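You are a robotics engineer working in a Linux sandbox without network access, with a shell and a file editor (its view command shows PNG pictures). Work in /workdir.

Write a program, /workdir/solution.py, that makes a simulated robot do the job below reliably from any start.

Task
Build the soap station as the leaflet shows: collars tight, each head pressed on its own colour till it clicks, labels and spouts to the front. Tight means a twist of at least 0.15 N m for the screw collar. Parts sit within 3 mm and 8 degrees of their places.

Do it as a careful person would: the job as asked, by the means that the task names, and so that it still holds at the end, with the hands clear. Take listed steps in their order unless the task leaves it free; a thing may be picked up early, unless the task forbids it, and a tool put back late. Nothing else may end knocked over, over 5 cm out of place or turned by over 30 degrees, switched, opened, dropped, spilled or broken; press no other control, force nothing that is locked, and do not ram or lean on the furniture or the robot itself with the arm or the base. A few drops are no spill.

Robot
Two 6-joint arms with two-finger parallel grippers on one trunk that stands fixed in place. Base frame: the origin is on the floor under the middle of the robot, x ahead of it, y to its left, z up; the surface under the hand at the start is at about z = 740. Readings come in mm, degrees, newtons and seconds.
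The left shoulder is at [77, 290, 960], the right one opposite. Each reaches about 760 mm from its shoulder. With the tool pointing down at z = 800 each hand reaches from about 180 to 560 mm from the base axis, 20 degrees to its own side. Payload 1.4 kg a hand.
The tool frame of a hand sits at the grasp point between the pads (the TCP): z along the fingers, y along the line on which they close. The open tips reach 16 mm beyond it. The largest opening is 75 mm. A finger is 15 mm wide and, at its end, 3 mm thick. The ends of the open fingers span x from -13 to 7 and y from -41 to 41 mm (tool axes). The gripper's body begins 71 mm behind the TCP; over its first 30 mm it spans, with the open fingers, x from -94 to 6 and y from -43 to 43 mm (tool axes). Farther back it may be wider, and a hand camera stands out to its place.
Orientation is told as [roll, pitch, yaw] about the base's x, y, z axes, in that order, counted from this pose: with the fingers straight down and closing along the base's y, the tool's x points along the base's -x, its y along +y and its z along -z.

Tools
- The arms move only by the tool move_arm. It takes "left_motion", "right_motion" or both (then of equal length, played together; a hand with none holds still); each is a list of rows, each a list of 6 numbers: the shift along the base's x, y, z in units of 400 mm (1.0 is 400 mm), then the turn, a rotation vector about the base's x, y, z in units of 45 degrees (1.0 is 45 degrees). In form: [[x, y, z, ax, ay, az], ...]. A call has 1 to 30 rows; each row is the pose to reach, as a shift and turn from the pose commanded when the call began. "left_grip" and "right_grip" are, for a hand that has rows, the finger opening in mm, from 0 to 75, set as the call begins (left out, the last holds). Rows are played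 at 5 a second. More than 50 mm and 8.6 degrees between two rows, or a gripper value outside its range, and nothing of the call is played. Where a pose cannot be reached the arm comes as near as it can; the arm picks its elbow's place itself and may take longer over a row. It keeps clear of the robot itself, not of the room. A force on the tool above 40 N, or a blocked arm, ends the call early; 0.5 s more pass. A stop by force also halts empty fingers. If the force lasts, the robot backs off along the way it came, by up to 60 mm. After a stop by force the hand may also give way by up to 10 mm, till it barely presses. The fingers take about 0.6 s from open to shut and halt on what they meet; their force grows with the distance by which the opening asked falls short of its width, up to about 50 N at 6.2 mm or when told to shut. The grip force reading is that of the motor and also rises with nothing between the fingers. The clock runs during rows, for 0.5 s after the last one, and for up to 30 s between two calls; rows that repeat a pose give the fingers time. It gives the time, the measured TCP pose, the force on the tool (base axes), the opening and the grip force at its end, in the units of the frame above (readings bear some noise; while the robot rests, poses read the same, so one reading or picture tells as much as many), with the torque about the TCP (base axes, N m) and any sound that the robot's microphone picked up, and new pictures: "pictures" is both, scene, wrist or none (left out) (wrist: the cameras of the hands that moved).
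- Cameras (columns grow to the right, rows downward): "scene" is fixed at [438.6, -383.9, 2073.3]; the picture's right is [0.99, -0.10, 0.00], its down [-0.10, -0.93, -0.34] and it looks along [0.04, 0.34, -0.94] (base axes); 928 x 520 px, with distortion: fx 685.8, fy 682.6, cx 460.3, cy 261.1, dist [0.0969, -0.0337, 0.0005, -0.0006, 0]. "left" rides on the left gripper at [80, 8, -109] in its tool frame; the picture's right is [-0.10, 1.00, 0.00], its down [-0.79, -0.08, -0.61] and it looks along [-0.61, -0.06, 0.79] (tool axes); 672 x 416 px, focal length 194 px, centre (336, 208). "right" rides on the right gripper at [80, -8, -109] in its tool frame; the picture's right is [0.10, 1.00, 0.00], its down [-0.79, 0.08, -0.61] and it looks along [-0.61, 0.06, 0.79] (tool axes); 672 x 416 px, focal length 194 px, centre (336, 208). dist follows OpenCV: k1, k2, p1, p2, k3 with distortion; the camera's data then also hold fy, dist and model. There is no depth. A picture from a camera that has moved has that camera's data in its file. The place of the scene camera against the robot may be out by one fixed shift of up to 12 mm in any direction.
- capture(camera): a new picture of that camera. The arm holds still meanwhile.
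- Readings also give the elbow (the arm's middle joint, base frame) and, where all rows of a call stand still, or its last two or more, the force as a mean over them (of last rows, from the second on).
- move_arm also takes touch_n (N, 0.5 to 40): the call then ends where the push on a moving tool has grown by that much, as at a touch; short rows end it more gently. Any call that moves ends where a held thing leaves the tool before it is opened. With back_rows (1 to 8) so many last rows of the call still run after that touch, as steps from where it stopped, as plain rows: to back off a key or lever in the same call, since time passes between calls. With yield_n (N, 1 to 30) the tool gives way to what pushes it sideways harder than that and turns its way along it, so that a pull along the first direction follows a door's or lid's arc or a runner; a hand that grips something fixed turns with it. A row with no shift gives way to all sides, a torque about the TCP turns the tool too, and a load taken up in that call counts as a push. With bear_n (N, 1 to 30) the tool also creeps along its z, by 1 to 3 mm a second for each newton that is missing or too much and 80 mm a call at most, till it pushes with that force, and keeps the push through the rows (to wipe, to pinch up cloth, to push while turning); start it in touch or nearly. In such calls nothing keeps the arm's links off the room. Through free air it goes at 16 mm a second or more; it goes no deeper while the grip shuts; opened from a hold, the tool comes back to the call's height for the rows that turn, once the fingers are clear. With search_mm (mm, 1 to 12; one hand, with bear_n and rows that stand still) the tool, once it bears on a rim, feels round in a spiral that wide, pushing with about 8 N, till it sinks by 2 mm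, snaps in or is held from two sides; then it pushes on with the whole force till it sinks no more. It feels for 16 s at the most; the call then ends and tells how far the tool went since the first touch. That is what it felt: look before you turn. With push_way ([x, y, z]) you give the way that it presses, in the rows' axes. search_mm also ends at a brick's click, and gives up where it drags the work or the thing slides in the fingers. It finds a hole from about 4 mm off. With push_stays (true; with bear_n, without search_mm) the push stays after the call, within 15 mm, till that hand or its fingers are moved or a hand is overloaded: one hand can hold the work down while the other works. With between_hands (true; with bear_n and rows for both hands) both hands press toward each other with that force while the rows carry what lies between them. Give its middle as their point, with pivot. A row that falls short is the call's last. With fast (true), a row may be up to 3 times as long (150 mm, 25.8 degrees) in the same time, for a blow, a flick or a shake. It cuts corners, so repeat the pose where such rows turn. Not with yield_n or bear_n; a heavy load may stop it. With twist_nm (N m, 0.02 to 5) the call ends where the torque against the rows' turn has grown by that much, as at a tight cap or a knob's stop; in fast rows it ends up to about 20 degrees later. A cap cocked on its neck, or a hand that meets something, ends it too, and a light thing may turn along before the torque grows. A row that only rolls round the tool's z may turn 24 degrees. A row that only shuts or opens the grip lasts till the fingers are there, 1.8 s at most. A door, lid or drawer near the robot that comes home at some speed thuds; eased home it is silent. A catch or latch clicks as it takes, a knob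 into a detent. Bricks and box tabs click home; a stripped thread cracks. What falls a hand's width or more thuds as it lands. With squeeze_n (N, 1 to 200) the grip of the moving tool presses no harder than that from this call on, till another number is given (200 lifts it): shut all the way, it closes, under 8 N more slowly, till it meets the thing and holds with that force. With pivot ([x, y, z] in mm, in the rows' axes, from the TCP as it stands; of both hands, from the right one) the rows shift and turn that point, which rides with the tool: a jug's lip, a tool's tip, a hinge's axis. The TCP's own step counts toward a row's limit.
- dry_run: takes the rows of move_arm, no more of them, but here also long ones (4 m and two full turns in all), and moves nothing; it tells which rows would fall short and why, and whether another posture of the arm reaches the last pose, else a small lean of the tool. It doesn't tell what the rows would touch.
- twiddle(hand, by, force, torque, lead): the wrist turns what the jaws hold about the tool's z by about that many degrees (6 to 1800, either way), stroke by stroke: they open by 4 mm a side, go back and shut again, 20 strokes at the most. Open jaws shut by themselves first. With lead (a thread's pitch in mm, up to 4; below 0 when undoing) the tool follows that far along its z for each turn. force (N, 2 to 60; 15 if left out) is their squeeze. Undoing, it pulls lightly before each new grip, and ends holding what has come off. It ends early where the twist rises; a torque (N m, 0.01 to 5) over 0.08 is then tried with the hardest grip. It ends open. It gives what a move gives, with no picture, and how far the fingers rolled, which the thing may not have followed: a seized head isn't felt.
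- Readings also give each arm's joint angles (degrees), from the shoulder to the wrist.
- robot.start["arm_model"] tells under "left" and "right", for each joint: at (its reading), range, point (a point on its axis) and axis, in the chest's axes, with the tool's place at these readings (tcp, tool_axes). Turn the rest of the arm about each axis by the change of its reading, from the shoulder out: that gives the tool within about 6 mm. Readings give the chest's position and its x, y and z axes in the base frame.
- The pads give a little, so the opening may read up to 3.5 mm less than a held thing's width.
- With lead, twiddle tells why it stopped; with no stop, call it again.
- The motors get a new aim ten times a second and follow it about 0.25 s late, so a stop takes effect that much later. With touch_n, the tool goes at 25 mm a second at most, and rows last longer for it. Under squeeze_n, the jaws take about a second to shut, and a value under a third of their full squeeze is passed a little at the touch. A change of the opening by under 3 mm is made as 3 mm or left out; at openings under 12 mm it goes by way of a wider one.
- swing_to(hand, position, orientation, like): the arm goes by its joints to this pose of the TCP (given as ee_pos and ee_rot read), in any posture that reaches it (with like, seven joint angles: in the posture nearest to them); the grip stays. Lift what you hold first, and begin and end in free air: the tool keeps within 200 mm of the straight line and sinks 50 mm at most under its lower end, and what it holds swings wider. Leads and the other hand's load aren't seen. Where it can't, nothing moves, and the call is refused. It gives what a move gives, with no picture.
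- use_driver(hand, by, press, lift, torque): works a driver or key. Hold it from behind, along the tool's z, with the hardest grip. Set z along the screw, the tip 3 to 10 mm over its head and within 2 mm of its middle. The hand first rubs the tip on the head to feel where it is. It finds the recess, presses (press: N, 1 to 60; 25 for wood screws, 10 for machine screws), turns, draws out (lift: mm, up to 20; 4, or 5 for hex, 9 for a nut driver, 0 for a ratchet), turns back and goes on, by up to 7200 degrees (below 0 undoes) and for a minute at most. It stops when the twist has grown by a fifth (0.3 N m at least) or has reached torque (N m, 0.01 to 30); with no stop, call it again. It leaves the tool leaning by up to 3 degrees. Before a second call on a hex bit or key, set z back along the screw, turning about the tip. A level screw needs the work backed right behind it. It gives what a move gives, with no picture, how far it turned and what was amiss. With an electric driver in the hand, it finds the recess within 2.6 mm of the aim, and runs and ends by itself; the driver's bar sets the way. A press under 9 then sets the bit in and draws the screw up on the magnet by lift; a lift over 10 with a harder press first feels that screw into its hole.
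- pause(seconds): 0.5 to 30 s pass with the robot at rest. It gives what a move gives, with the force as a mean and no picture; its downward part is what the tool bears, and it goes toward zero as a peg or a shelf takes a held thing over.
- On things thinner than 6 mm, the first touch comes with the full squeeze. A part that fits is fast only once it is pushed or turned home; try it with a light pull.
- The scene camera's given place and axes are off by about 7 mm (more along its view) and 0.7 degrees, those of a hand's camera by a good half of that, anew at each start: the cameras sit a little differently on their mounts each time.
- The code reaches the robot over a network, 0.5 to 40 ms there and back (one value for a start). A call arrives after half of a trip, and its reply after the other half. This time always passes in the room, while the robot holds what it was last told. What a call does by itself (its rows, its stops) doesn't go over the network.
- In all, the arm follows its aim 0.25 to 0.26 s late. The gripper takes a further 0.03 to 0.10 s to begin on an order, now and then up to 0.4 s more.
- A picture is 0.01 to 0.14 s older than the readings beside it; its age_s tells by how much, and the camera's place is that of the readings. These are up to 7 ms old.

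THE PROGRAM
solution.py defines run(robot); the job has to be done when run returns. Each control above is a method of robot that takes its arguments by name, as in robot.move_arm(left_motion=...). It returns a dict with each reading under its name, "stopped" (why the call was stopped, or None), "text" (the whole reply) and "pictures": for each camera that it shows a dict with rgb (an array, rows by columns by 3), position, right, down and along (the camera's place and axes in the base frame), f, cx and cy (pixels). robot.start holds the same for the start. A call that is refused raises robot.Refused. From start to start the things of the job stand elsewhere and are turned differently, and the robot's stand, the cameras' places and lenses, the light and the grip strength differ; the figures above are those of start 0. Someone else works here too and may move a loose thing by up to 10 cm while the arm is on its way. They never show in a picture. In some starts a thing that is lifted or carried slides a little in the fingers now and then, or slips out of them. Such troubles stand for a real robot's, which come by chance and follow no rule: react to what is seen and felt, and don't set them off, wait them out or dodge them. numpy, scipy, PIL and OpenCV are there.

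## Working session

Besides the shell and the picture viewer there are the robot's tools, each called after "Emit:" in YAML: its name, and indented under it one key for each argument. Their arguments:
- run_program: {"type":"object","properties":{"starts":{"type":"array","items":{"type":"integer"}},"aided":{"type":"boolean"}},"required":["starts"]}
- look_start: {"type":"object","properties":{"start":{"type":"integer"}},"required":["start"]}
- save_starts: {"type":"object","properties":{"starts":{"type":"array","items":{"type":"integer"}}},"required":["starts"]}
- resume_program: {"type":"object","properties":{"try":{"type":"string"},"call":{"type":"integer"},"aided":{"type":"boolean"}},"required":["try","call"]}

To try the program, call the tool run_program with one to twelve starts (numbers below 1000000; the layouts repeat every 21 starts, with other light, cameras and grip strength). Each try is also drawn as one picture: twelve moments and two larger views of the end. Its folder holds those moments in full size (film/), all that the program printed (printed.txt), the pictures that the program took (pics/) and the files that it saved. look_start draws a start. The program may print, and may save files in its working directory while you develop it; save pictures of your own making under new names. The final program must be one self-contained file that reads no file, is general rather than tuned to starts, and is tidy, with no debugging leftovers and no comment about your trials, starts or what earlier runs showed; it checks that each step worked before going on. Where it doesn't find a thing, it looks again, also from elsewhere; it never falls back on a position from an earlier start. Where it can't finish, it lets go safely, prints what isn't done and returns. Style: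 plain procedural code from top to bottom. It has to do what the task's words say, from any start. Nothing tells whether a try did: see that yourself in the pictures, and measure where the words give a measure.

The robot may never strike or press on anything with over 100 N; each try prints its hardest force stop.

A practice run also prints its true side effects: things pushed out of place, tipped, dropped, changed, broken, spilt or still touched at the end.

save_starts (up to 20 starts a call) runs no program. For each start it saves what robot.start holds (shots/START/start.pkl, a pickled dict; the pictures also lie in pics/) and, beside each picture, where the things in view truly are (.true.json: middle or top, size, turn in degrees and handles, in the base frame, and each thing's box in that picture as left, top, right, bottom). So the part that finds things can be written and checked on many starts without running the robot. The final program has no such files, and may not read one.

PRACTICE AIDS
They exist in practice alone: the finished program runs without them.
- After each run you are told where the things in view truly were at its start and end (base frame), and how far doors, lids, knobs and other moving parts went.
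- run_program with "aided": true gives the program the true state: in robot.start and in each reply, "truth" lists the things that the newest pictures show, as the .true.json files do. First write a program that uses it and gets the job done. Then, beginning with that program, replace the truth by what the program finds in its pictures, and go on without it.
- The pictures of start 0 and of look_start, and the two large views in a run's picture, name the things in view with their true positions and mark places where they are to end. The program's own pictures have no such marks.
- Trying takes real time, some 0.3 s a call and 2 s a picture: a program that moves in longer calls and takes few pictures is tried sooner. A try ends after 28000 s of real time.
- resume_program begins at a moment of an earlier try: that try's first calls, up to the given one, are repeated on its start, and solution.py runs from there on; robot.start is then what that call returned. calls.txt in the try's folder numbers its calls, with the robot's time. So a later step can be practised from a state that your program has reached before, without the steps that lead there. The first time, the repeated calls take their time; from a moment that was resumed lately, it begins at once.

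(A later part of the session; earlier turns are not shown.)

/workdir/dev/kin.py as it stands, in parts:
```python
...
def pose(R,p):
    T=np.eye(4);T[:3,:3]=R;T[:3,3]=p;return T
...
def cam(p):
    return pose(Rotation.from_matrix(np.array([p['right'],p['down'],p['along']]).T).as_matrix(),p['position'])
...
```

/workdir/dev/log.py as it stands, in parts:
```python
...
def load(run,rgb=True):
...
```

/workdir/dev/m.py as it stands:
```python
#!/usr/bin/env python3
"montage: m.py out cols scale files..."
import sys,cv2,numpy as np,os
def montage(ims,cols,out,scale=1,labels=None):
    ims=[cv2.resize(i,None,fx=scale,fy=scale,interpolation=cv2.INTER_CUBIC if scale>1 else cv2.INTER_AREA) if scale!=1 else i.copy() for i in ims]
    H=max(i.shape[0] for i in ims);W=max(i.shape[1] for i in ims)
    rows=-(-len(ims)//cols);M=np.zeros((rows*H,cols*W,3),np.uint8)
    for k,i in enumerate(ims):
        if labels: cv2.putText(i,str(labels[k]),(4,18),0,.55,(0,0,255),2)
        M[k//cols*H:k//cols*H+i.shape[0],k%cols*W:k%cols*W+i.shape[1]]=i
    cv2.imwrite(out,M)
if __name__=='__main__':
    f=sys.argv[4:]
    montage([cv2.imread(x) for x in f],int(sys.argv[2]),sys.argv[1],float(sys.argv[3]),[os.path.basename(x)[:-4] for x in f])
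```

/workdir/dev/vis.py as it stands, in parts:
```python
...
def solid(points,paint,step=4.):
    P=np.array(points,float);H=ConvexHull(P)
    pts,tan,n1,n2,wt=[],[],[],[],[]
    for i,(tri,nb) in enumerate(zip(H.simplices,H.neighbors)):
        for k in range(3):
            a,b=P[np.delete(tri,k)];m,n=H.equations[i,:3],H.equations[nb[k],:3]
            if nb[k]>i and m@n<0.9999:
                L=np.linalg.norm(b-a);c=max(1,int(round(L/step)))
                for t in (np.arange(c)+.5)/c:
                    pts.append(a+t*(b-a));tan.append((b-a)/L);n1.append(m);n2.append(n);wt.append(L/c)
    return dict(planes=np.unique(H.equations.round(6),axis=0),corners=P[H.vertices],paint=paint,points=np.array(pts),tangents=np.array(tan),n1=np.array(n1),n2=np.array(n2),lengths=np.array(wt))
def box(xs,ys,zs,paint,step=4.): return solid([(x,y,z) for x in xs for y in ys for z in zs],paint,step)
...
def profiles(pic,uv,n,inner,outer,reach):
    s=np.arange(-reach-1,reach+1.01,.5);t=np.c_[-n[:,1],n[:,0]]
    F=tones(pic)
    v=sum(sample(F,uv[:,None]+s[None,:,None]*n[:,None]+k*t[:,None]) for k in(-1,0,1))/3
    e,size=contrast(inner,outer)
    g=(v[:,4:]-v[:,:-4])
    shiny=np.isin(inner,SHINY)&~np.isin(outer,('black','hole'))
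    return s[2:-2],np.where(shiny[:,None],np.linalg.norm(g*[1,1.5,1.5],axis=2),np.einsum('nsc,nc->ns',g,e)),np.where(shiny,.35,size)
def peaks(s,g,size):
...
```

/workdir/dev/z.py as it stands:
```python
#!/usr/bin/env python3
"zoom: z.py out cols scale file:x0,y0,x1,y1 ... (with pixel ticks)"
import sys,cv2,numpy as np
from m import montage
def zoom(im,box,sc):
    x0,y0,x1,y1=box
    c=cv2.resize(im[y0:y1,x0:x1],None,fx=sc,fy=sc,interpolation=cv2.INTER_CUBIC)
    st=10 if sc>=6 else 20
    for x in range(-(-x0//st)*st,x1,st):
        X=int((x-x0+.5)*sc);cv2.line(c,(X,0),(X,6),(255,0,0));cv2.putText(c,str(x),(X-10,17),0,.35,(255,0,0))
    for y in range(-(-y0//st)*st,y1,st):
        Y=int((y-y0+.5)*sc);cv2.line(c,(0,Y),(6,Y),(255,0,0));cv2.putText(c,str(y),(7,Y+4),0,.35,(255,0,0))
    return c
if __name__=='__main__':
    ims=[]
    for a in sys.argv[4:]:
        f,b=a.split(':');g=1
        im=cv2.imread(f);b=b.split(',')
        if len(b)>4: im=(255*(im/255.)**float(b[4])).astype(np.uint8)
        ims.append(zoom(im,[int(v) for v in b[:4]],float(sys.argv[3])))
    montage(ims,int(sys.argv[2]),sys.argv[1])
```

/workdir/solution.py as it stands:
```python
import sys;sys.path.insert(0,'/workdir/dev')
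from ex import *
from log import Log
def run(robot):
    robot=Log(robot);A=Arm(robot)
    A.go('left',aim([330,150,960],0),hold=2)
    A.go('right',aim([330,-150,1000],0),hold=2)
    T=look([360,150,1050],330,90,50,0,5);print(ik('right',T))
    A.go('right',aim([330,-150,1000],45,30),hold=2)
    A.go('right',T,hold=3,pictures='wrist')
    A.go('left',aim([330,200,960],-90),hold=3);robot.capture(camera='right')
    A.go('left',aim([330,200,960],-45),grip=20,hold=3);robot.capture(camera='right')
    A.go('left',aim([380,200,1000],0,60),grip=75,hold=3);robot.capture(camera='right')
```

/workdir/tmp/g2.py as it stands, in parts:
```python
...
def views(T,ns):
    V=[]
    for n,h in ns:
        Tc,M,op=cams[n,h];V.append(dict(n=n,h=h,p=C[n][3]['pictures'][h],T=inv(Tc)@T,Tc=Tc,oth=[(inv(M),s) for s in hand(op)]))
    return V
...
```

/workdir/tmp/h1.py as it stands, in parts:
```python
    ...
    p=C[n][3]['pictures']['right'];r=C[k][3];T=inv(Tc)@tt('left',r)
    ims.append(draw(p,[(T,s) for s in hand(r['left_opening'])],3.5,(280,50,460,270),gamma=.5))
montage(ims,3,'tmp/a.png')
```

View /workdir/tmp/a.png

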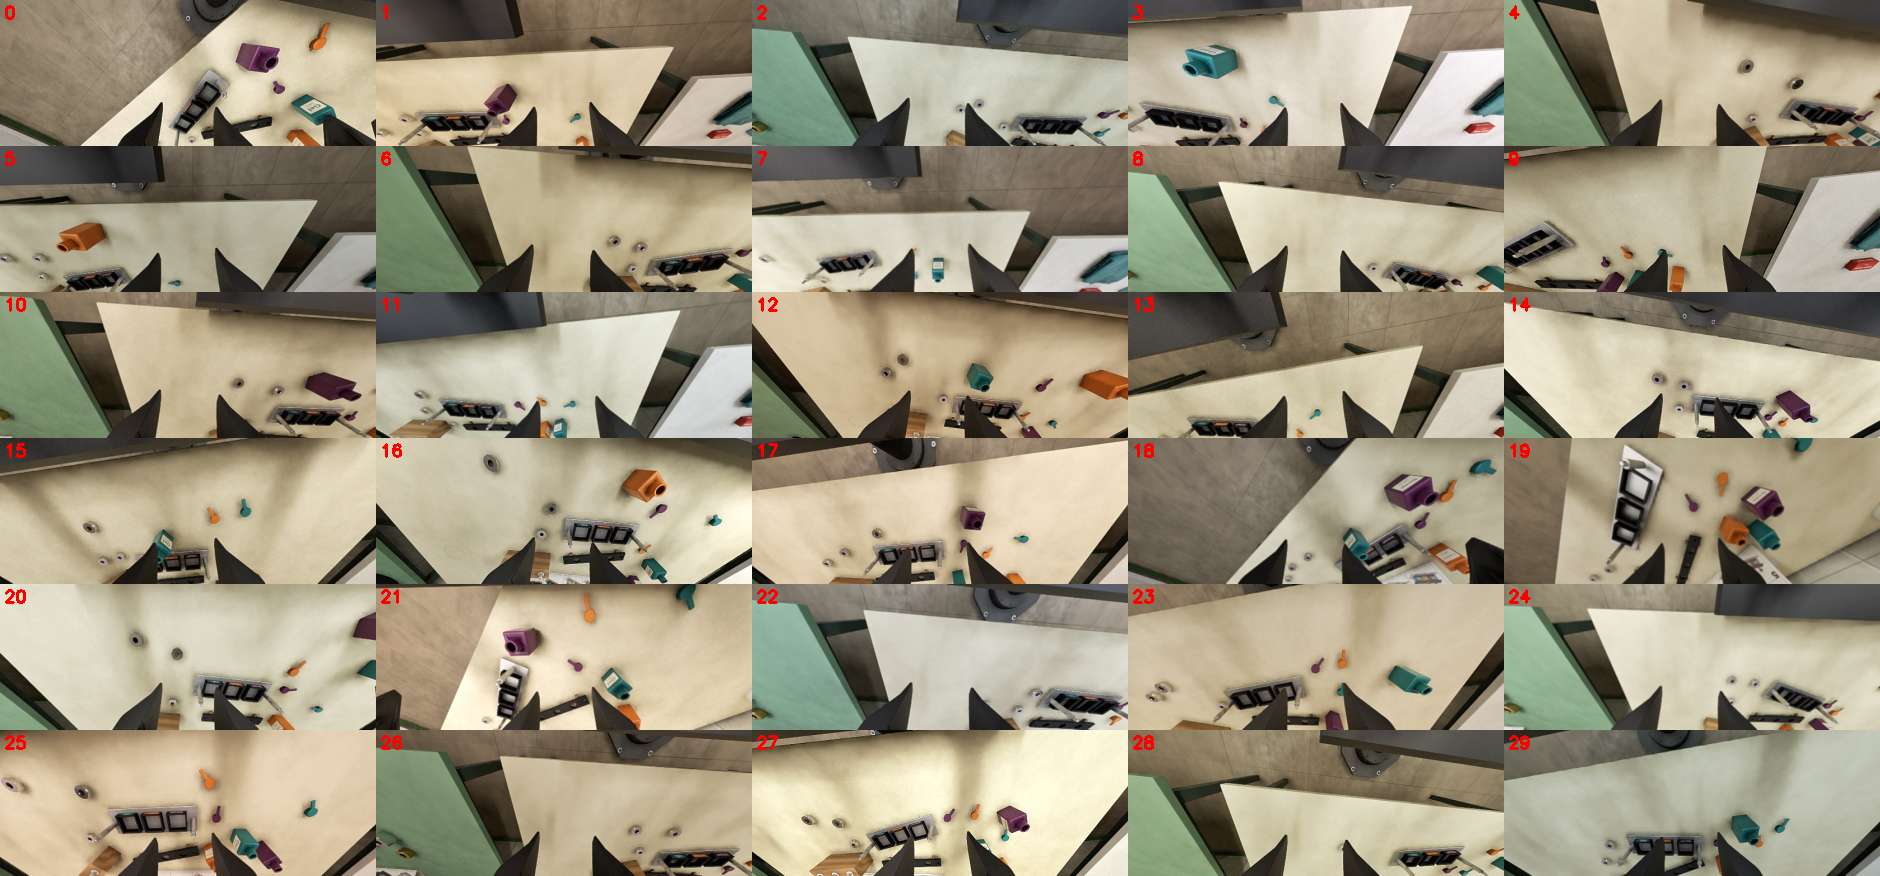

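```bash
mkdir -p /workdir/src; cd /workdir
cat > build.py <<'EOF'
import sys,glob
text='\n\n'.join(open(f).read() for f in sorted(glob.glob('/workdir/src/[0-9]*.py')))
open('/workdir/dev/core.py','w').write(text)
for f in sys.argv[1:]: text+='\n\n'+open(f).read()
open('/workdir/solution.py','w').write(text)
EOF
cat > src/10_poses.py <<'EOF'
"""Build the soap station: bottles, locking bar, pump inserts, collars, pump heads.

Lengths are in mm and angles in degrees; a pose is a 4x4 matrix. Things are found by laying
models of their shapes on the hand cameras' pictures. The holder also serves as the gauge by
which the arms' readings are corrected.
"""
import itertools
import math

import cv2
import numpy as np
from scipy import ndimage
from scipy.optimize import least_squares
from scipy.spatial import ConvexHull
from scipy.spatial.transform import Rotation

TABLE = 740.0
SIDE = {'left': 1.0, 'right': -1.0}
COLOURS = ('purple', 'orange', 'teal')

JOB = {}      # the robot and its latest reply
ARMS = {}     # for each hand: its errors, its camera's mount, its command, what it holds
THINGS = {}   # for each thing that has been found: its kind, shape and pose


class Trouble(Exception):
    """A step did not work."""


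# ---------------------------------------------------------------- poses

DOWN = np.diag([-1.0, 1.0, -1.0, 1.0])


def shift(x=0.0, y=0.0, z=0.0):
    T = np.eye(4)
    T[:3, 3] = x, y, z
    return T


def turn(axis, angle):
    i, j = {'x': (1, 2), 'y': (2, 0), 'z': (0, 1)}[axis]
    c, s = math.cos(math.radians(angle)), math.sin(math.radians(angle))
    T = np.eye(4)
    T[i, i], T[i, j], T[j, i], T[j, j] = c, -s, s, c
    return T


def inverse(T):
    back = np.eye(4)
    back[:3, :3] = T[:3, :3].T
    back[:3, 3] = -T[:3, :3].T @ T[:3, 3]
    return back


def twist(six):
    """The pose for a rotation vector and a shift."""
    T = shift(*six[3:])
    T[:3, :3] = cv2.Rodrigues(np.radians(np.array(six[:3], float)))[0]
    return T


def untwist(T):
    return np.r_[Rotation.from_matrix(T[:3, :3]).as_rotvec(degrees=True), T[:3, 3]]


def moved(T, points):
    return np.asarray(points, float) @ T[:3, :3].T + T[:3, 3]


def wrapped(angle, period=360.0):
    return (angle + period / 2) % period - period / 2


def heading(T):
    return math.degrees(math.atan2(T[1, 0], T[0, 0]))


def slant(T):
    """How far a pose's z is from upright."""
    return math.degrees(math.acos(np.clip(T[2, 2], -1, 1)))


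def upright(T, z):
    return shift(T[0, 3], T[1, 3], z) @ turn('z', heading(T))


def raised(T, by):
    return shift(z=by) @ T


def apart(A, B):
    return float(np.linalg.norm(A[:3, 3] - B[:3, 3]))


def aim(point, yaw, lean=0.0, tilt=0.0):
    """A tool pose. Lean tips the fingers away from the camera, tilt along their closing line."""
    return shift(*point) @ turn('z', yaw) @ turn('y', -lean) @ turn('x', tilt) @ DOWN


def spread(sigmas, frame=np.eye(4)):
    """The covariance of a small twist, given its deviations in a frame with this pose."""
    R, (x, y, z) = frame[:3, :3], frame[:3, 3]
    lever = np.radians(np.array([[0, -z, y], [z, 0, -x], [-y, x, 0]]))
    carry = np.block([[R, np.zeros((3, 3))], [lever @ R, R]])
    return carry @ np.diag(np.square(sigmas)) @ carry.T


# ---------------------------------------------------------------- the arms' geometry

JOINTS_LOW = np.array([-148, -88, 14, -88, 2, -118.0])
JOINTS_HIGH = np.array([173, 118, 175, 88, 178, 118.0])
UPPER_ARM, FOREARM = 264.0, math.hypot(245, 60)


def shoulder(hand):
    return shift(60, 300 * SIDE[hand], 960)


def forward(hand, q):
    """The tool's pose, from the shoulder, for six joint angles."""
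    s = SIDE[hand]
    return (turn('z', -s * q[0]) @ shift(20) @ turn('y', q[1]) @ shift(z=UPPER_ARM) @ turn('y', q[2] - 90)
            @ shift(245, 0, 60) @ turn('y', q[3]) @ shift(74) @ turn('z', s * (q[4] - 90))
            @ turn('x', -s * q[5]) @ shift(166.3, 0, -44) @ turn('y', 90))


def backward(hand, T):
    """The joint angles for a tool pose given from the shoulder, and the reach left over."""
    s = SIDE[hand]
    wrist = T[:3, 3] - T[:3, :3] @ (44, 0, 166.3)
    azimuth = math.degrees(math.atan2(wrist[1], wrist[0]))
    local = turn('z', -azimuth) @ T
    yaw = math.degrees(math.asin(max(-1.0, min(1.0, local[1, 2]))))
    pitch = math.atan2(-local[2, 2], local[0, 2])
    out = math.hypot(wrist[0], wrist[1]) - 20 - 74 * math.cos(pitch)
    up = wrist[2] + 74 * math.sin(pitch)
    span = math.hypot(out, up)
    bend = math.acos(max(-1.0, min(1.0, (span ** 2 - UPPER_ARM ** 2 - FOREARM ** 2) / (2 * UPPER_ARM * FOREARM))))
    lift = math.atan2(out, up) - math.atan2(FOREARM * math.sin(bend), UPPER_ARM + FOREARM * math.cos(bend))
    lift, elbow, pitch = map(math.degrees, (lift, bend + math.atan2(60, 245), pitch))
    rest = turn('z', -yaw) @ turn('y', -pitch) @ local
    roll = math.degrees(math.atan2(rest[2, 1], rest[1, 1]))
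    q = np.array([-s * azimuth, lift, elbow, pitch - lift - elbow + 90, 90 + s * yaw, -s * roll])
    return q, UPPER_ARM + FOREARM - span


def true_pose(hand, q, errors):
    """Where the tool truly is. The errors are those of the joints, the shoulder and the tool."""
    return shoulder(hand) @ twist(errors[6:12]) @ forward(hand, q + errors[:6]) @ twist(errors[12:])


def set_errors(hand, errors):
    ARMS[hand].update(errors=errors, from_room=inverse(shoulder(hand) @ twist(errors[6:12])),
                      from_tool=inverse(twist(errors[12:])))


def joints_for(hand, T):
    """The joint readings at which the tool truly has this pose, and the reach left over."""
    arm = ARMS[hand]
    q, spare = backward(hand, arm['from_room'] @ T @ arm['from_tool'])
    return q - arm['errors'][:6], spare


def leeway(hand, T):
    """How well a pose is within the arm's range: the least margin, in mm or degrees."""
    q, spare = joints_for(hand, T)
    return min(spare, (q - JOINTS_LOW).min(), (JOINTS_HIGH - q).min())


def read_pose(hand):
    reply = JOB['reply']
    roll, pitch, yaw = reply[hand + '_ee_rot']
    return aim(reply[hand + '_ee_pos'], yaw, -pitch, roll)


def read_joints(hand):
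    return backward(hand, inverse(shoulder(hand)) @ read_pose(hand))[0]


def tool(hand):
    return true_pose(hand, read_joints(hand), ARMS[hand]['errors'])
EOF
cat > src/20_shapes.py <<'EOF'
# ---------------------------------------------------------------- shapes

FLOOR = 12.0          # the holder's floor above the table
PITCH = 75.0          # from one pocket to the next
NECK_TOP = 118.0      # above a bottle's foot
BAR_SEAT = 102.0      # the posts' shoulders above the table


def solid(corners, paint, step=4.0):
    """A convex solid with points along its edges and the normals of the faces that meet there."""
    corners = np.array(corners, float)
    hull = ConvexHull(corners)
    samples = []
    for face, (triangle, neighbours) in enumerate(zip(hull.simplices, hull.neighbors)):
        for k, other in enumerate(neighbours):
            first, second = hull.equations[face, :3], hull.equations[other, :3]
            if other > face and first @ second < 0.9999:
                a, b = corners[np.delete(triangle, k)]
                length = np.linalg.norm(b - a)
                count = max(1, round(length / step))
                samples += [np.r_[a + (b - a) * (i + 0.5) / count, (b - a) / length, first, second, length / count]
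                            for i in range(count)]
    samples = np.array(samples)
    middle = (corners.min(0) + corners.max(0)) / 2
    return dict(paint=paint, corners=corners[hull.vertices], planes=np.unique(hull.equations.round(6), axis=0),
                middle=middle, radius=np.linalg.norm(corners - middle, axis=1).max(), points=samples[:, :3],
                tangents=samples[:, 3:6], first=samples[:, 6:9], second=samples[:, 9:12], lengths=samples[:, 12])


def box(xs, ys, zs, paint):
    return solid(list(itertools.product(xs, ys, zs)), paint)


def lathe(profile, paint, x=0.0, y=0.0, sides=20):
    """A round solid from (radius, height) pairs."""
    widen = 2 / (1 + math.cos(math.pi / sides))
    return solid([(x + widen * r * math.cos(a), y + widen * r * math.sin(a), z) for r, z in profile
                  for a in np.arange(sides) * 2 * math.pi / sides], paint, 2.0)


def disc(radius, z, paint, x=0.0):
    return lathe([(radius, z), (radius, z + 0.1)], paint, x)


def holder_shape():
    """The front, with the name plates, is towards -y."""
    shape = [box((-136.5, 136.5), (-42.8, 42.8), (FLOOR - 0.3, FLOOR), 'steel')]
    wall = [(25.2, FLOOR), (29.5, FLOOR), (29.5, FLOOR + 24.1), (25.2, FLOOR + 21.6)]
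    for x, colour in zip((-PITCH, 0, PITCH), COLOURS):
        for yaw in (0, 90, 180, 270):
            shape.append(solid(moved(shift(x) @ turn('z', yaw), [(u, s * u, z) for u, z in wall for s in (-1, 1)]),
                               'black'))
        shape.append(box((x - 23.3, x + 23.3), (-29.8, -29.5), (FLOOR + 1.5, FLOOR + 18), colour))
    for x in (-122, 122):
        shape.append(lathe([(7, FLOOR), (7, BAR_SEAT)], 'post', x))
        shape.append(lathe([(4, BAR_SEAT), (4, 116.3), (2, 118.3)], 'post', x))
    return shape


def bottle_shape(colour):
    """The label is towards -y."""
    corner = [(21 + 3 * math.cos(a) - inset, 21 + 3 * math.sin(a) - inset, z) for a in np.radians([0, 45, 90])
              for z, inset in ((0, 1.5), (2, 0), (87.5, 0), (89.5, 1.5))]
    return [solid(np.vstack([moved(turn('z', yaw), corner) for yaw in (0, 90, 180, 270)]), colour),
            lathe([(12, 89.5), (12, NECK_TOP + 0.3)], colour), disc(8.2, NECK_TOP + 0.3, 'hole'),
            box((-19.5, 19.5), (-24.2, -24), (33, 77), 'label')]


def insert_shape():
    """Heights count from the underside of the flange."""
    return [lathe([(11.8, 0), (11.8, 2)], 'white'), lathe([(6.5, 2), (6.5, 18.3)], 'white'),
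            lathe([(3.4, 18.3), (3.4, 31.3)], 'white'), lathe([(7, -30), (7, 0)], 'white'),
            lathe([(2.5, -95), (2.5, -30)], 'white')]


def collar_shape():
    return [lathe([(16.5, 0), (16.5, 17), (15.7, 18)], 'chrome'), disc(15.7, 18, 'mirror'), disc(7.3, 18.1, 'bore')]


def head_shape(colour):
    """The spout is towards -y."""
    return [lathe([(11.4, 0), (11.4, 10)], colour), lathe([(13.5, 10), (13.5, 16.7), (12.5, 17.7)], colour),
            box((-4, 4), (-40, 0), (12.3, 16.8), colour)]


def bar_shape():
    return [box((-135, 135), (-21, 21), (0, 10.9), 'black')]


def block_shape():
    return [box((-90, 90), (-27.5, 27.5), (0, 100), 'wood')]


# The room that each kind takes up, as upright prisms with rounded corners:
# x, y, half length, half width, corner radius, bottom, top.
BULK = dict(
    holder=[(0, 0, 137, 43, 0, 0, FLOOR), (0, 0, 105, 30, 0, 0, 37),
            (-122, 0, 7, 7, 7, 0, BAR_SEAT), (122, 0, 7, 7, 7, 0, BAR_SEAT),
            (-122, 0, 4, 4, 4, 0, 119), (122, 0, 4, 4, 4, 0, 119)],
    bottle=[(0, 0, 24, 24, 3, 0, 89.5), (0, 0, 12, 12, 12, 0, NECK_TOP)],
    bar=[(0, 0, 135, 21, 0, 0, 11)],
    block=[(0, 0, 90, 27.5, 0, 0, 100)],
    insert=[(0, 0, 12, 12, 12, 0, 2), (0, 0, 6.5, 6.5, 6.5, -95, 18.5), (0, 0, 3.5, 3.5, 3.5, 0, 31.5)],
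    collar=[(0, 0, 16.5, 16.5, 16.5, 0, 18)],
    head=[(0, 0, 13.5, 13.5, 13.5, 0, 18), (0, -20, 4, 20, 0, 12, 17)])

# A finger from its tip back, as (z, least x, thickness); its flat side is at x = 7.5.
FINGER = ((17, -7, 2.5), (-13, -28, 6.5), (-54, -88, 24), (-71, -92, 24))

# The fingers' outlines as the left hand's camera sees them, in the tool's axes with the jaws shut.
FINGER_OUTLINES = {
    -1: [(-27.2, -23.7, -61.7), (7.3, -23.9, -61.6), (7.6, -23.5, -54), (7.6, -6.4, -13.4), (7.3, -2.1, 11.6),
         (5.5, -1.4, 18.5), (-6.7, -0.3, 15.2), (-50.7, -2.7, -34.6)],
    1: [(-42, 1, -25.2), (-7.1, -0.7, 14.6), (3.6, 0.1, 18), (6.7, 1.4, 14.3), (7.4, 6, -13.5),
        (7.1, 21.6, -50.1), (4.6, 23.5, -68.5), (-37.3, 24.8, -67.5)]}


def finger_shape(side, grown=0.0):
    return [solid([(x, side * y, z + grown) for z, back, thick in pair for x in (back - grown, 7.5 + grown)
                   for y in (-grown, thick + grown)], 'hand') for pair in zip(FINGER, FINGER[1:])]


def skin(shape, step):
    """Points all over the solids of a shape, about a step apart."""
    points = []
    for piece in shape:
        for a, b, c in piece['corners'][ConvexHull(piece['corners']).simplices]:
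            n = int(max(np.linalg.norm(b - a), np.linalg.norm(c - a), np.linalg.norm(c - b)) / step * 2) + 1
            points += [a + (b - a) * i / n + (c - a) * j / n for i in range(n + 1) for j in range(n + 1 - i)]
    points = np.vstack([piece['corners'] for piece in shape] + [points])
    return points[np.unique(np.round(points / step), axis=0, return_index=True)[1]]


PALM = [box((-94, 8), (-45, 45), (-101, -66), 'hand'), lathe([(31, -240), (31, -101)], 'hand', -44, 0, 10)]
FINGER_MASKS = {side: finger_shape(side, 1.2) for side in (-1, 1)}
FINGER_SKINS = {side: np.vstack([skin(finger_shape(side)[:1], 4), skin(finger_shape(side)[1:], 9)]) for side in (-1, 1)}
PALM_SKINS = {hand: skin(PALM + [box((-15, 75), (3 * s, 13 * s), (-131, -117), 'hand'),
                                 box((73, 100), (-5 * s, 21 * s), (-131, -103), 'hand')], 13)
              for hand, s in SIDE.items()}


def add_thing(name, kind, pose, colour=None):
    shapes = dict(holder=holder_shape, bottle=bottle_shape, bar=bar_shape, block=block_shape,
                  insert=insert_shape, collar=collar_shape, head=head_shape)
    shape = shapes[kind](colour) if colour else shapes[kind]()
    THINGS[name] = dict(name=name, kind=kind, colour=colour, shape=shape, pose=pose, hand=None, fitted=False)
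    return THINGS[name]
EOF
cat > src/30_fit.py <<'EOF'
# ---------------------------------------------------------------- laying shapes on pictures

# Brightness, red less green, and yellow less blue, all relative to the table top.
PAINTS = dict(table=(1, 0, 0), steel=(0.85, 0.04, -0.2), post=(0.9, 0.03, -0.13), black=(0.15, 0, -0.03),
              purple=(0.38, 0.28, -0.18), orange=(0.58, 0.43, 0.56), teal=(0.45, -0.43, -0.33), wood=(0.6, 0.2, 0.3),
              white=(0.95, 0, -0.15), label=(1, 0, -0.1), hand=(0.15, 0, 0), hole=(0.1, 0, 0),
              chrome=(0.8, 0, -0.1), mirror=(0.7, 0, -0.1), bore=(0.15, 0, 0))
CHANGEABLE = ('post', 'white', 'chrome', 'mirror', 'bore')   # may look lighter or darker than their surroundings
TONE_WEIGHTS = np.array([1, 2, 2.0])


def project(view, points):
    """Pixels for points in the camera's axes."""
    return points[..., :2] / np.maximum(points[..., 2:], 1e-3) * view['f'] + view['centre']


def rays(view, pixels):
    return np.c_[(pixels - view['centre']) / view['f'], np.ones(len(pixels))]


def sample(image, pixels):
    pixels = pixels.astype(np.float32)
    return cv2.remap(image, pixels[..., 0], pixels[..., 1], cv2.INTER_LINEAR, borderMode=cv2.BORDER_REPLICATE)


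def tones_of(rgb):
    """The picture in the tones of PAINTS. The table is the bright, yellowish bulk of its upper half."""
    some = rgb[2:len(rgb) // 2, 2::4].reshape(-1, 3).astype(np.float32)
    some = some[some.sum(1) >= np.median(some.sum(1))]
    yellow = (some[:, 0] + some[:, 1]) / 2 / (some[:, 2] + 1)
    low, high = np.percentile(yellow, (40, 85))
    c = rgb / np.maximum(np.median(some[(yellow >= low) & (yellow <= high)], axis=0), 1)
    return np.dstack([c.mean(2), c[..., 0] - c[..., 1], (c[..., 0] + c[..., 1]) / 2 - c[..., 2]]).astype(np.float32)


def make_view(hand, picture):
    """A picture with the readings and the holding that go with it."""
    return dict(hand=hand, tones=tones_of(picture['rgb']), f=picture['f'],
                centre=np.array([picture['cx'], picture['cy']]) - 0.5, joints=read_joints(hand),
                opening=JOB['reply'][hand + '_opening'], held=ARMS[hand]['held'], grasp=ARMS[hand]['grasp'])


def camera(view):
    arm = ARMS[view['hand']]
    return true_pose(view['hand'], view['joints'], arm['errors']) @ arm['mount']


def hand_pieces(view):
    """The solids of the hand, each with its pose in the camera's axes."""
    T = inverse(ARMS[view['hand']]['mount'])
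    return [(T, piece) for piece in PALM] + [(T @ shift(y=side * view['opening'] / 2), piece)
                                             for side in (-1, 1) for piece in FINGER_MASKS[side]]


def surroundings(view, without=()):
    """The solids of the hand and of the known things, each with its pose in the camera's axes."""
    pieces, from_room = hand_pieces(view), inverse(camera(view))
    for name, thing in THINGS.items():
        if name in without:
            continue
        if name == view['held']:
            T = inverse(view['grasp'] @ ARMS[view['hand']]['mount'])
        elif thing['hand'] is None and thing['pose'] is not None:
            T = from_room @ thing['pose']
        else:
            continue
        pieces += [(T, piece) for piece in thing['shape']]
    return pieces


def cast(directions, pieces):
    """For each ray: the depth and the number of the first piece that it meets, or -1."""
    depth, hit = np.full(len(directions), np.inf), np.full(len(directions), -1)
    units = directions / np.linalg.norm(directions, axis=1, keepdims=True)
    for number, (T, piece) in enumerate(pieces):
        middle = moved(T, piece['middle'])
        near = np.flatnonzero(middle @ middle - (units @ middle) ** 2 < piece['radius'] ** 2)
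        if len(near):
            normals = piece['planes'][:, :3] @ T[:3, :3].T
            slope = directions[near] @ normals.T + 1e-12
            at = (normals @ T[:3, 3] - piece['planes'][:, 3]) / slope
            enter, leave = np.where(slope < 0, at, 0).max(1), np.where(slope > 0, at, np.inf).min(1)
            first = (enter < leave) & (enter > 0) & (enter < depth[near])
            depth[near[first]], hit[near[first]] = enter[first], number
    return depth, hit


def across(view, points, tangents):
    """Pixels of points on edges, the edges' normals in the picture, and pixels per mm along them."""
    pixels = project(view, points)
    along = (project(view, points + 0.1 * tangents) - pixels) * 10
    scale = np.linalg.norm(along, axis=1) + 1e-9
    return pixels, np.c_[along[:, 1], -along[:, 0]] / scale[:, None], scale


def in_picture(view, points, border=4):
    pixels = project(view, points)
    height, width = view['tones'].shape[:2]
    return (points[..., 2] > 15) & (np.abs(pixels - (width / 2, height / 2)) < (width / 2 - border, height / 2 - border)).all(-1)


def outline(view, own, others):
    """Points on the visible outlines of the own pieces, with the paints on both sides."""
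    found = []
    for number, (T, piece) in enumerate(own):
        sight = inverse(T)[:3, 3] - piece['points']
        rim = ((sight * piece['first']).sum(1) > 0) != ((sight * piece['second']).sum(1) > 0)
        found.append(np.c_[moved(T, piece['points'][rim]), piece['tangents'][rim] @ T[:3, :3].T,
                           (piece['first'] + piece['second'])[rim] @ T[:3, :3].T, piece['lengths'][rim],
                           np.full(rim.sum(), number)])
    found = np.vstack(found)
    found = found[in_picture(view, found[:, :3])]
    points, outward, numbers = found[:, :3], found[:, 6:9], found[:, 10].astype(int)
    pixels, normals, scale = across(view, points, found[:, 3:6])
    normals *= np.sign(((project(view, points + 0.1 * outward) - pixels) * normals).sum(1))[:, None]
    pieces = own + others
    depth, hit = cast(rays(view, np.vstack([pixels + k * normals for k in (0, -0.7, 0.7, 2)])), pieces)
    paints = np.array([piece['paint'] for _, piece in pieces] + ['table'])
    _, inner, outer, beyond = paints[hit.reshape(4, -1)]
    clear = ((depth[:len(points)] > points[:, 2] - 0.5) & (inner == paints[numbers]) & (outer != inner)
             & (beyond == outer) & (outer != 'hand'))
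    edges = dict(points=points, pixels=pixels, normals=normals, inner=inner, outer=outer,
                 weights=np.minimum(found[:, 9] * scale / 3, 1))
    return {key: value[clear] for key, value in edges.items()}


def steps(edges, change):
    """How well changes of tone, several for each edge point, match the paints there; 1 is a fair match."""
    due = np.array([np.subtract(PAINTS[b], PAINTS[a]) for a, b in zip(edges['inner'], edges['outer'])]) * TONE_WEIGHTS
    size = np.linalg.norm(due, axis=1, keepdims=True) + 1e-6
    signed = np.einsum('nsc,nc->ns', change, due / size * TONE_WEIGHTS) / (0.22 * size + 0.03)
    either = np.isin(edges['inner'], CHANGEABLE) & ~np.isin(edges['outer'], ('black', 'hole'))
    return np.where(either[:, None], np.linalg.norm(change * (1, 1.5, 1.5), axis=2) / 0.11, signed)


def crossings(view, edges, reach):
    """Where along each edge point's normal the picture has a matching edge, and how clearly."""
    offsets = np.arange(-reach - 1.5, reach + 1.6, 0.5)
    normals = edges['normals']
    line = edges['pixels'][:, None] + offsets[None, :, None] * normals[:, None]
    beside = np.c_[-normals[:, 1], normals[:, 0]][:, None]
    tones = sum(sample(view['tones'], line + k * beside) for k in (-1, 0, 1)) / 3
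    match = steps(edges, tones[:, 4:] - tones[:, :-4])
    before, here, after = match[:, :-2], match[:, 1:-1], match[:, 2:]
    peak = (here > before) & (here >= after) & (here > 0)
    at = offsets[3:-3] + np.where(peak, 0.25 * (after - before) / np.where(peak, 2 * here - before - after, 1), 0)
    return at, np.where(peak, 1 - 1 / (1 + np.abs(here) ** 3), 0)


def best_slide(view, edges, reach):
    """The shift of the whole outline, in pixels, at which it matches the picture best."""
    smooth = cv2.GaussianBlur(view['tones'], (0, 0), 1.0)
    slides = np.mgrid[-reach:reach + 0.1:1.5, -reach:reach + 0.1:1.5].reshape(2, -1).T
    outer, inner = (sample(smooth, (edges['pixels'] + k * edges['normals'])[:, None] + slides) for k in (1.5, -1.5))
    return slides[(edges['weights'] @ np.clip(steps(edges, outer - inner), -0.5, 2)).argmax()]


def fit(view, guess, trace, prior, reach=6, slide=0):
    """Adjust a pose in the camera's axes until the outline that trace gives for it lies on the picture's edges.

    Gives the pose, the information on it, the share of the outline that was found, and its length.
    """
    T, stiffness = guess, np.linalg.inv(prior)
    stages = [(reach, (reach / 1.5, reach / 2, reach / 3, reach / 4)), (4, (2, 1.5, 1.2, 1)), (2, (1, 0.8, 0.7, 0.6))]
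    for span, widths in ([(slide, ())] if slide else []) + stages:
        edges = trace(T)
        weights, normals = edges['weights'], edges['normals']
        if weights.sum() < 5:
            return dict(pose=guess, information=np.zeros((6, 6)), share=0.0, length=0.0)
        local = moved(inverse(T), edges['points'])
        slopes = np.stack([((project(view, moved(T @ twist(d), local)) - edges['pixels']) * normals).sum(1) * 100
                           for d in np.eye(6) * 0.01], 1)
        pull, change = stiffness @ untwist(inverse(guess) @ T), np.zeros(6)
        if widths:
            at, clearness = crossings(view, edges, span)
        else:
            weighted = slopes.T * weights / 4
            change = np.linalg.solve(weighted @ slopes + stiffness, weighted @ normals @ best_slide(view, edges, span) - pull)
        for width in np.repeat(widths, 2):
            votes = clearness * np.exp(-0.5 * ((at - (slopes @ change)[:, None]) / width) ** 2)
            total = votes.sum(1)
            weighted = slopes.T * (weights * total / (total + 0.1)) / width ** 2
            change = np.linalg.solve(weighted @ slopes + stiffness, weighted @ ((votes * at).sum(1) / (total + 1e-9)) - pull)
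        T = T @ twist(change)
    return dict(pose=T, information=weighted @ slopes, share=float(weights @ np.minimum(total, 1) / weights.sum()),
                length=float(weights.sum()))


def fit_shape(view, shape, guess, prior, others, reach=6, slide=0):
    return fit(view, guess, lambda T: outline(view, [(T, piece) for piece in shape], others), prior, reach, slide)


def fit_thing(view, thing, sigmas, slide=0, guess=None, sway=(0.3, 1.5)):
    """Fit a thing in the room; sigmas is the doubt about its pose, sway that about the camera's."""
    eye = camera(view)
    guess = inverse(eye) @ (thing['pose'] if guess is None else guess)
    prior = spread(sigmas) + spread(np.repeat(sway, 3), inverse(guess))
    result = fit_shape(view, thing['shape'], guess, prior, surroundings(view, [thing['name']]), slide=slide)
    return dict(result, in_camera=result['pose'], pose=eye @ result['pose'])


# ---------------------------------------------------------------- calibration

def finger_edges(view, T):
    """Points on the outlines of the fingers, for a pose of the tool in the camera's axes."""
    s, points, tangents = SIDE[view['hand']], [], []
    for side, chain in FINGER_OUTLINES.items():
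        chain = (np.array(chain) + (0, side * view['opening'] / 2, 0)) * (1, s, 1)
        for a, b in zip(chain, chain[1:]):
            length = np.linalg.norm(b - a)
            count = max(1, int(length / 3))
            points += [a + (b - a) * (i + 0.5) / count for i in range(count)]
            tangents += [(b - a) / length * s] * count
    points = moved(T, points)
    pixels, normals, _ = across(view, points, np.array(tangents) @ T[:3, :3].T)
    return dict(points=points, pixels=pixels, normals=normals, weights=np.ones(len(points)),
                inner=np.full(len(points), 'hand'), outer=np.full(len(points), 'table'))


def calibrate_mount(hand, views):
    """Find how the camera sits on the hand. The fingers stand out in the mean of several pictures."""
    view = dict(views[-1], tones=np.mean([v['tones'] for v in views], axis=0))
    mount = ARMS[hand]['mount']
    result = fit(view, inverse(mount), lambda T: finger_edges(view, T), spread((0.4, 0.4, 0.4, 3, 3, 5), mount), 20)
    if result['share'] < 0.5:
        raise Trouble(f'the {hand} camera does not show its fingers')
    ARMS[hand]['mount'] = inverse(result['pose'])


ERROR_SIZES = np.array([1, 1, 1, 3, 3, 3, 0.7, 0.7, 0.7, 10, 10, 6, 0.2, 0.2, 0.2, 2, 2, 3])


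def calibrate_arms(sightings):
    """Find the arms' errors and the holder's pose from (view, fit of the holder) pairs."""
    start = THINGS['holder']['pose']
    scatter = spread((0.1, 0.1, 0.1, 0.4, 0.4, 0.4))
    roots = [np.linalg.cholesky(np.linalg.inv(np.linalg.inv(result['information'] / 2 + np.eye(6) * 1e-3) + scatter)).T
             for _, result in sightings]

    def unpack(x):
        return dict(left=x[:18], right=x[18:36]), start @ twist((0, 0, x[36], x[37], x[38], 0))

    def misfit(x):
        errors, holder = unpack(x)
        terms = [x[:36] / np.tile(ERROR_SIZES, 2), x[36:] / 100]
        for (view, result), root in zip(sightings, roots):
            eye = true_pose(view['hand'], view['joints'], errors[view['hand']]) @ ARMS[view['hand']]['mount']
            terms.append(root @ untwist(inverse(eye @ result['in_camera']) @ holder))
        return np.concatenate(terms)

    first = np.r_[ARMS['left']['errors'], ARMS['right']['errors'], 0, 0, 0]
    errors, THINGS['holder']['pose'] = unpack(least_squares(misfit, first, loss='soft_l1', f_scale=2, ftol=1e-4).x)
    for hand in SIDE:
        set_errors(hand, errors[hand])
EOF
cat > src/50_motion.py <<'EOF'
# ---------------------------------------------------------------- keeping clear

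# The robot's own stand and the foot of each arm.
STAND = [(0, 0, 130, 420, 0, 800, 895), (60, 300, 45, 45, 45, 800, 1010), (60, -300, 45, 45, 45, 800, 1010)]


def hand_points(hand, opening):
    return np.vstack([PALM_SKINS[hand]] + [FINGER_SKINS[side] + (0, side * opening / 2, 0) for side in (-1, 1)])


def gap_to(points, pose, bulk):
    """The least distance from points to a bulk at this pose; below zero they are inside."""
    local = moved(inverse(pose), points)
    least = np.inf
    for x, y, length, width, radius, bottom, top in bulk:
        u, v = np.abs(local[:, 0] - x) - length + radius, np.abs(local[:, 1] - y) - width + radius
        level = np.hypot(np.maximum(u, 0), np.maximum(v, 0)) + np.minimum(np.maximum(u, v), 0) - radius
        height = np.maximum(bottom - local[:, 2], local[:, 2] - top)
        outside = np.hypot(np.maximum(level, 0), np.maximum(height, 0))
        least = min(least, (outside + np.minimum(np.maximum(level, height), 0)).min())
    return least


def clearance(points, without=()):
    """The least distance from points in the room to the things and the stand; 40 at the most."""
    low, high = points.min(0), points.max(0)
    least = min(40.0, gap_to(points, np.eye(4), STAND)) if low[0] < 170 else 40.0
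    for name, thing in THINGS.items():
        if name not in without and thing['hand'] is None and thing['pose'] is not None:
            place = thing['pose'][:3, 3]
            size = 190 if thing['kind'] in ('holder', 'bar', 'block') else 160 if slant(thing['pose']) > 20 else 80
            if low[2] < place[2] + 160 and (np.maximum(low - place, place - high)[:2] < size).all():
                least = min(least, gap_to(points, thing['pose'], BULK[thing['kind']]))
    return least


def as_polar(hand, T):
    """A tool pose as azimuth and distance from the shoulder, height, yaw from the azimuth, lean and tilt."""
    x, y = T[:2, 3] - shoulder(hand)[:2, 3]
    azimuth, R = math.degrees(math.atan2(y, x)), T @ DOWN
    return np.array([azimuth, math.hypot(x, y), T[2, 3], wrapped(heading(R) - azimuth),
                     math.degrees(math.asin(np.clip(R[2, 0], -1, 1))), math.degrees(math.atan2(R[2, 1], R[2, 2]))])


def from_polar(hand, polar):
    azimuth, distance, z, yaw, lean, tilt = polar
    x, y = moved(shoulder(hand) @ turn('z', azimuth), (distance, 0, 0))[:2]
    return aim((x, y, z), azimuth + yaw, lean, tilt)


def route(hand, start, goal, opening, load=None):
    """Poses that lead from start to goal within reach and clear of everything, or None."""
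    points = hand_points(hand, opening) if load is None else np.vstack([hand_points(hand, opening), load])

    def room(T):
        there = moved(T, points)
        return min(clearance(there), there[:, 2].min() - TABLE)

    def passable(T):
        wanted = min(20, *(gap - 2 + 0.2 * apart(T, end) for end, gap in ends))
        return leeway(hand, T) > least_leeway and room(T) > wanted

    ends = [(start, room(start)), (goal, room(goal))]
    least_leeway = min(2, leeway(hand, start) - 1, leeway(hand, goal) - 1)
    a, b = as_polar(hand, start), as_polar(hand, goal)
    plans = [[]]
    for height in np.arange(min(a[2], b[2]) + 20, 1090, 25):
        for rise, distance in itertools.product((1, 0.5), (800, 600, 520, 450, 400)):
            plans.append([np.r_[end[0], min(end[1], distance), max(end[2], height), end[3:]] for end in (a, b)])
            if rise < 1:
                plans[-1] = [(a + plans[-1][0] - (0, plans[-1][0][1] - a[1], 0, 0, 0, 0)) / 2] + plans[-1] + [
                    (b + plans[-1][1] - (0, plans[-1][1][1] - b[1], 0, 0, 0, 0)) / 2]
    chance = np.random.default_rng(0)
    for _ in range(300):
        vias = [a + (b - a) * share + chance.normal(0, (8, 70, 0, 25, 0, 0)) for share in np.sort(chance.random(2))]
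        plans.append([np.r_[via[:2], chance.uniform(880, 1060), via[3:]] for via in vias])
    tried = set()
    for plan in plans:
        key = np.round(plan).tobytes()
        if key not in tried:
            tried.add(key)
            poses, corners = [], [a] + plan + [b]
            for p, q in zip(corners, corners[1:]):
                change = np.abs(q - p)
                length = np.linalg.norm([math.radians(change[0]) * max(p[1], q[1]), change[1], change[2]])
                count = math.ceil(max(length / 20, (abs(q[0] + q[3] - p[0] - p[3]) + change[4] + change[5]) / 4))
                poses += [from_polar(hand, p + (q - p) * (i + 1) / count) for i in range(count)]
            if all(map(passable, poses[::4])) and all(map(passable, poses)):
                return poses or [goal]
    return None


# ---------------------------------------------------------------- moving

def as_row(start, T):
    return np.r_[(T[:3, 3] - start[:3, 3]) / 400, untwist(T @ inverse(start))[:3] / 45]


def command_for(hand, T):
    """The pose to command so that the tool truly comes to this one."""
    command = shoulder(hand) @ forward(hand, joints_for(hand, T)[0])
    trim = ARMS[hand]['trim']
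    return shift(*command[:3, 3]) @ twist(trim) @ shift(*-command[:3, 3]) @ command


def play(hand, poses, grip=None, rest=0, step=45.0, **options):
    """Move the tool through these poses, with rows of at most this step. Gives why it stopped, or None."""
    arm, commands = ARMS[hand], []
    for T in poses:
        before = commands[-1] if commands else arm['command']
        row = as_row(before, command_for(hand, T))
        count = max(1, math.ceil(max(np.linalg.norm(row[:3]) * 400 / step, np.linalg.norm(row[3:]) * 45 / 8.2)))
        for share in np.arange(1, count + 1) / count:
            commands.append(shift(*(before[:3, 3] + row[:3] * 400 * share)) @ twist(np.r_[row[3:] * 45 * share, 0, 0, 0])
                            @ shift(*-before[:3, 3]) @ before)
    commands += [commands[-1] if commands else arm['command']] * rest
    if grip is not None:
        options[hand + '_grip'] = arm['grip'] = float(grip)
    while commands:
        rows = [as_row(arm['command'], command) for command in commands[:30]]
        rows = list(itertools.takewhile(lambda row: np.linalg.norm(row[3:]) < 3.7, rows))
        reply = JOB['reply'] = JOB['robot'].move_arm(**{hand + '_motion': [row.tolist() for row in rows]}, **options)
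        arm['command'], commands = commands[len(rows) - 1], commands[len(rows):]
        if reply['stopped']:
            arm['command'], arm['trim'] = read_pose(hand), np.zeros(6)
            return reply['stopped']
    return None


def settle(hand, T, within=0.6, tries=4):
    """Bring the tool to this pose, making up for what the soft joints fall short."""
    for _ in range(tries):
        row = as_row(tool(hand), T)
        short = np.r_[row[3:] * 45, row[:3] * 400]
        if np.linalg.norm(short[3:]) < within and np.linalg.norm(short[:3]) < within:
            return
        ARMS[hand]['trim'] = np.clip(ARMS[hand]['trim'] + short * 0.8, [-3] * 3 + [-12] * 3, [3] * 3 + [12] * 3)
        play(hand, [T], rest=1)


def load_points(hand):
    """Points on what the hand holds, in the tool's axes."""
    arm = ARMS[hand]
    return moved(inverse(arm['grasp']), skin(THINGS[arm['held']]['shape'], 9)) if arm['held'] else None


def travel(hand, goal, grip=None):
    """Go to a pose round whatever is in the way."""
    arm = ARMS[hand]
    opening = max(JOB['reply'][hand + '_opening'], grip or 0)
    poses = route(hand, tool(hand), goal, opening, load_points(hand))
    if poses is None:
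        raise Trouble(f'the {hand} hand has no free way')
    arm['trim'] = np.zeros(6)
    stopped = play(hand, poses[-1::-2][::-1], grip, rest=1)
    if stopped:
        raise Trouble(f'the {hand} hand was stopped: {stopped}')


def look(hand):
    return make_view(hand, JOB['robot'].capture(camera=hand)['pictures'][hand])


def begin(robot):
    JOB.update(robot=robot, reply=robot.start)
    THINGS.clear()
    for hand in SIDE:
        picture = robot.start['pictures'][hand]
        eye = shift(*picture['position'])
        eye[:3, :3] = Rotation.from_matrix(np.array([picture['right'], picture['down'], picture['along']]).T).as_matrix()
        ARMS[hand] = dict(mount=inverse(read_pose(hand)) @ eye, command=read_pose(hand), trim=np.zeros(6),
                          grip=75.0, held=None, grasp=None)
        set_errors(hand, np.zeros(18))
EOF
python build.py; cat > tmp/p1.py <<'EOF'
import sys,pickle,time;sys.path.insert(0,'/workdir/dev')
t=time.time()
from core import *
print(time.time()-t,len(hand_points('left',50)))
from log import load
import types
C=load('runs/007_start1');begin(types.SimpleNamespace(start=C[0][3]))
print(read_joints('left').round(1),C[0][3]['left_joint angles'],np.abs(tool('left')-read_pose('left')).max())
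JOB['reply']=C[4][3];set_errors('right',np.r_[-0.3,0.4,-0.4,-0.5,-0.8,0.5,-0.6,-0.5,0,-4.5,-1.9,-1,np.zeros(6)])
v=make_view('right',C[4][3]['pictures']['right']);E=camera(v)
for z in(880,890,900):
  for px in((545,182),(601,50),(640,0),(672,135)):
    d=E[:3,:3]@rays(v,np.array([px])/1.3*[1,1] if 0 else np.array([px]))[0];print(z,px,(E[:3,3]+d*(z-E[2,3])/d[2]).round())
print(project(v,moved(inverse(E),[[60,300,z] for z in(880,890,900,960)])))
EOF
python tmp/p1.py; cd dev; python z.py ../tmp/a.png 1 3 ../runs/007_start1/im/006_right.png:380,0,672,200,0.6
```

```text
0.5525262355804443 1118
[-40.4   4.3 102.6  73.   90.3 -40.1] [-40.5, 4.2, 0.0, 102.7, 73.0, 90.3, -40.1] 1.1368683772161603e-13
880 (545, 182) [-690. 1027.  880.]
880 (601, 50) [-56. 185. 880.]
880 (640, 0) [-21. 111. 880.]
880 (672, 135) [-552.  482.  880.]
890 (545, 182) [-658.  990.  890.]
890 (601, 50) [-44. 174. 890.]
890 (640, 0) [-10. 103. 890.]
890 (672, 135) [-524.  462.  890.]
900 (545, 182) [-625.  953.  900.]
900 (601, 50) [-32. 164. 900.]
900 (640, 0) [  1.  95. 900.]
900 (672, 135) [-496.  442.  900.]
[[481.5639731   98.13949008]
 [481.68188161 102.18287158]
 [481.80035089 106.24548298]
 [482.5231698  131.03277309]]
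```

View /workdir/tmp/a.png

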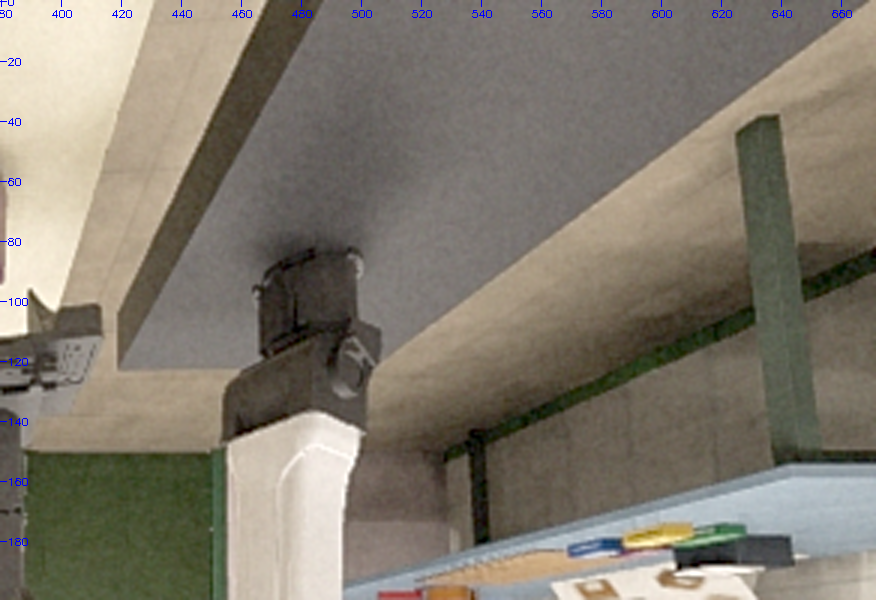

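```bash
cd /workdir; cat >> tmp/p1.py <<'EOF'
print('---')
for z in(870,880,893):
  print(z,[(E[:3,3]+d*(z-E[2,3])/d[2]).round()[:2] for px in((419,122),(487,0),(503,123),(670,0)) for d in [E[:3,:3]@rays(v,np.array([px]))[0]]])
import vis,kin
d=pickle.load(open('shots/0/start.pkl','rb'));p=d['pictures']['scene'];E=kin.cam(p)
for z in(870,880,893):
  print(z,[(E[:3,3]+d*(z-E[2,3])/d[2]).round()[:2] for px in((163,124),(292,124),(306,515),(151,515),(232,178)) for d in [E[:3,:3]@vis.rays(p,np.array([px]))[0]]])
EOF
python tmp/p1.py | sed -n '/---/,$p'
```

```text
---
870 [array([164., 416.]), array([166., 105.]), array([-71., 426.]), array([-70., 122.])]
880 [array([169., 399.]), array([171.,  97.]), array([-59., 409.]), array([-58., 114.])]
893 [array([176., 376.]), array([178.,  87.]), array([-43., 386.]), array([-42., 103.])]
870 [array([-69., 400.]), array([181., 378.]), array([ 191., -359.]), array([ -53., -330.]), array([ 64., 268.])]
880 [array([-65., 394.]), array([183., 371.]), array([ 193., -360.]), array([ -49., -330.]), array([ 67., 263.])]
893 [array([-59., 385.]), array([186., 363.]), array([ 196., -360.]), array([ -44., -331.]), array([ 71., 256.])]
```

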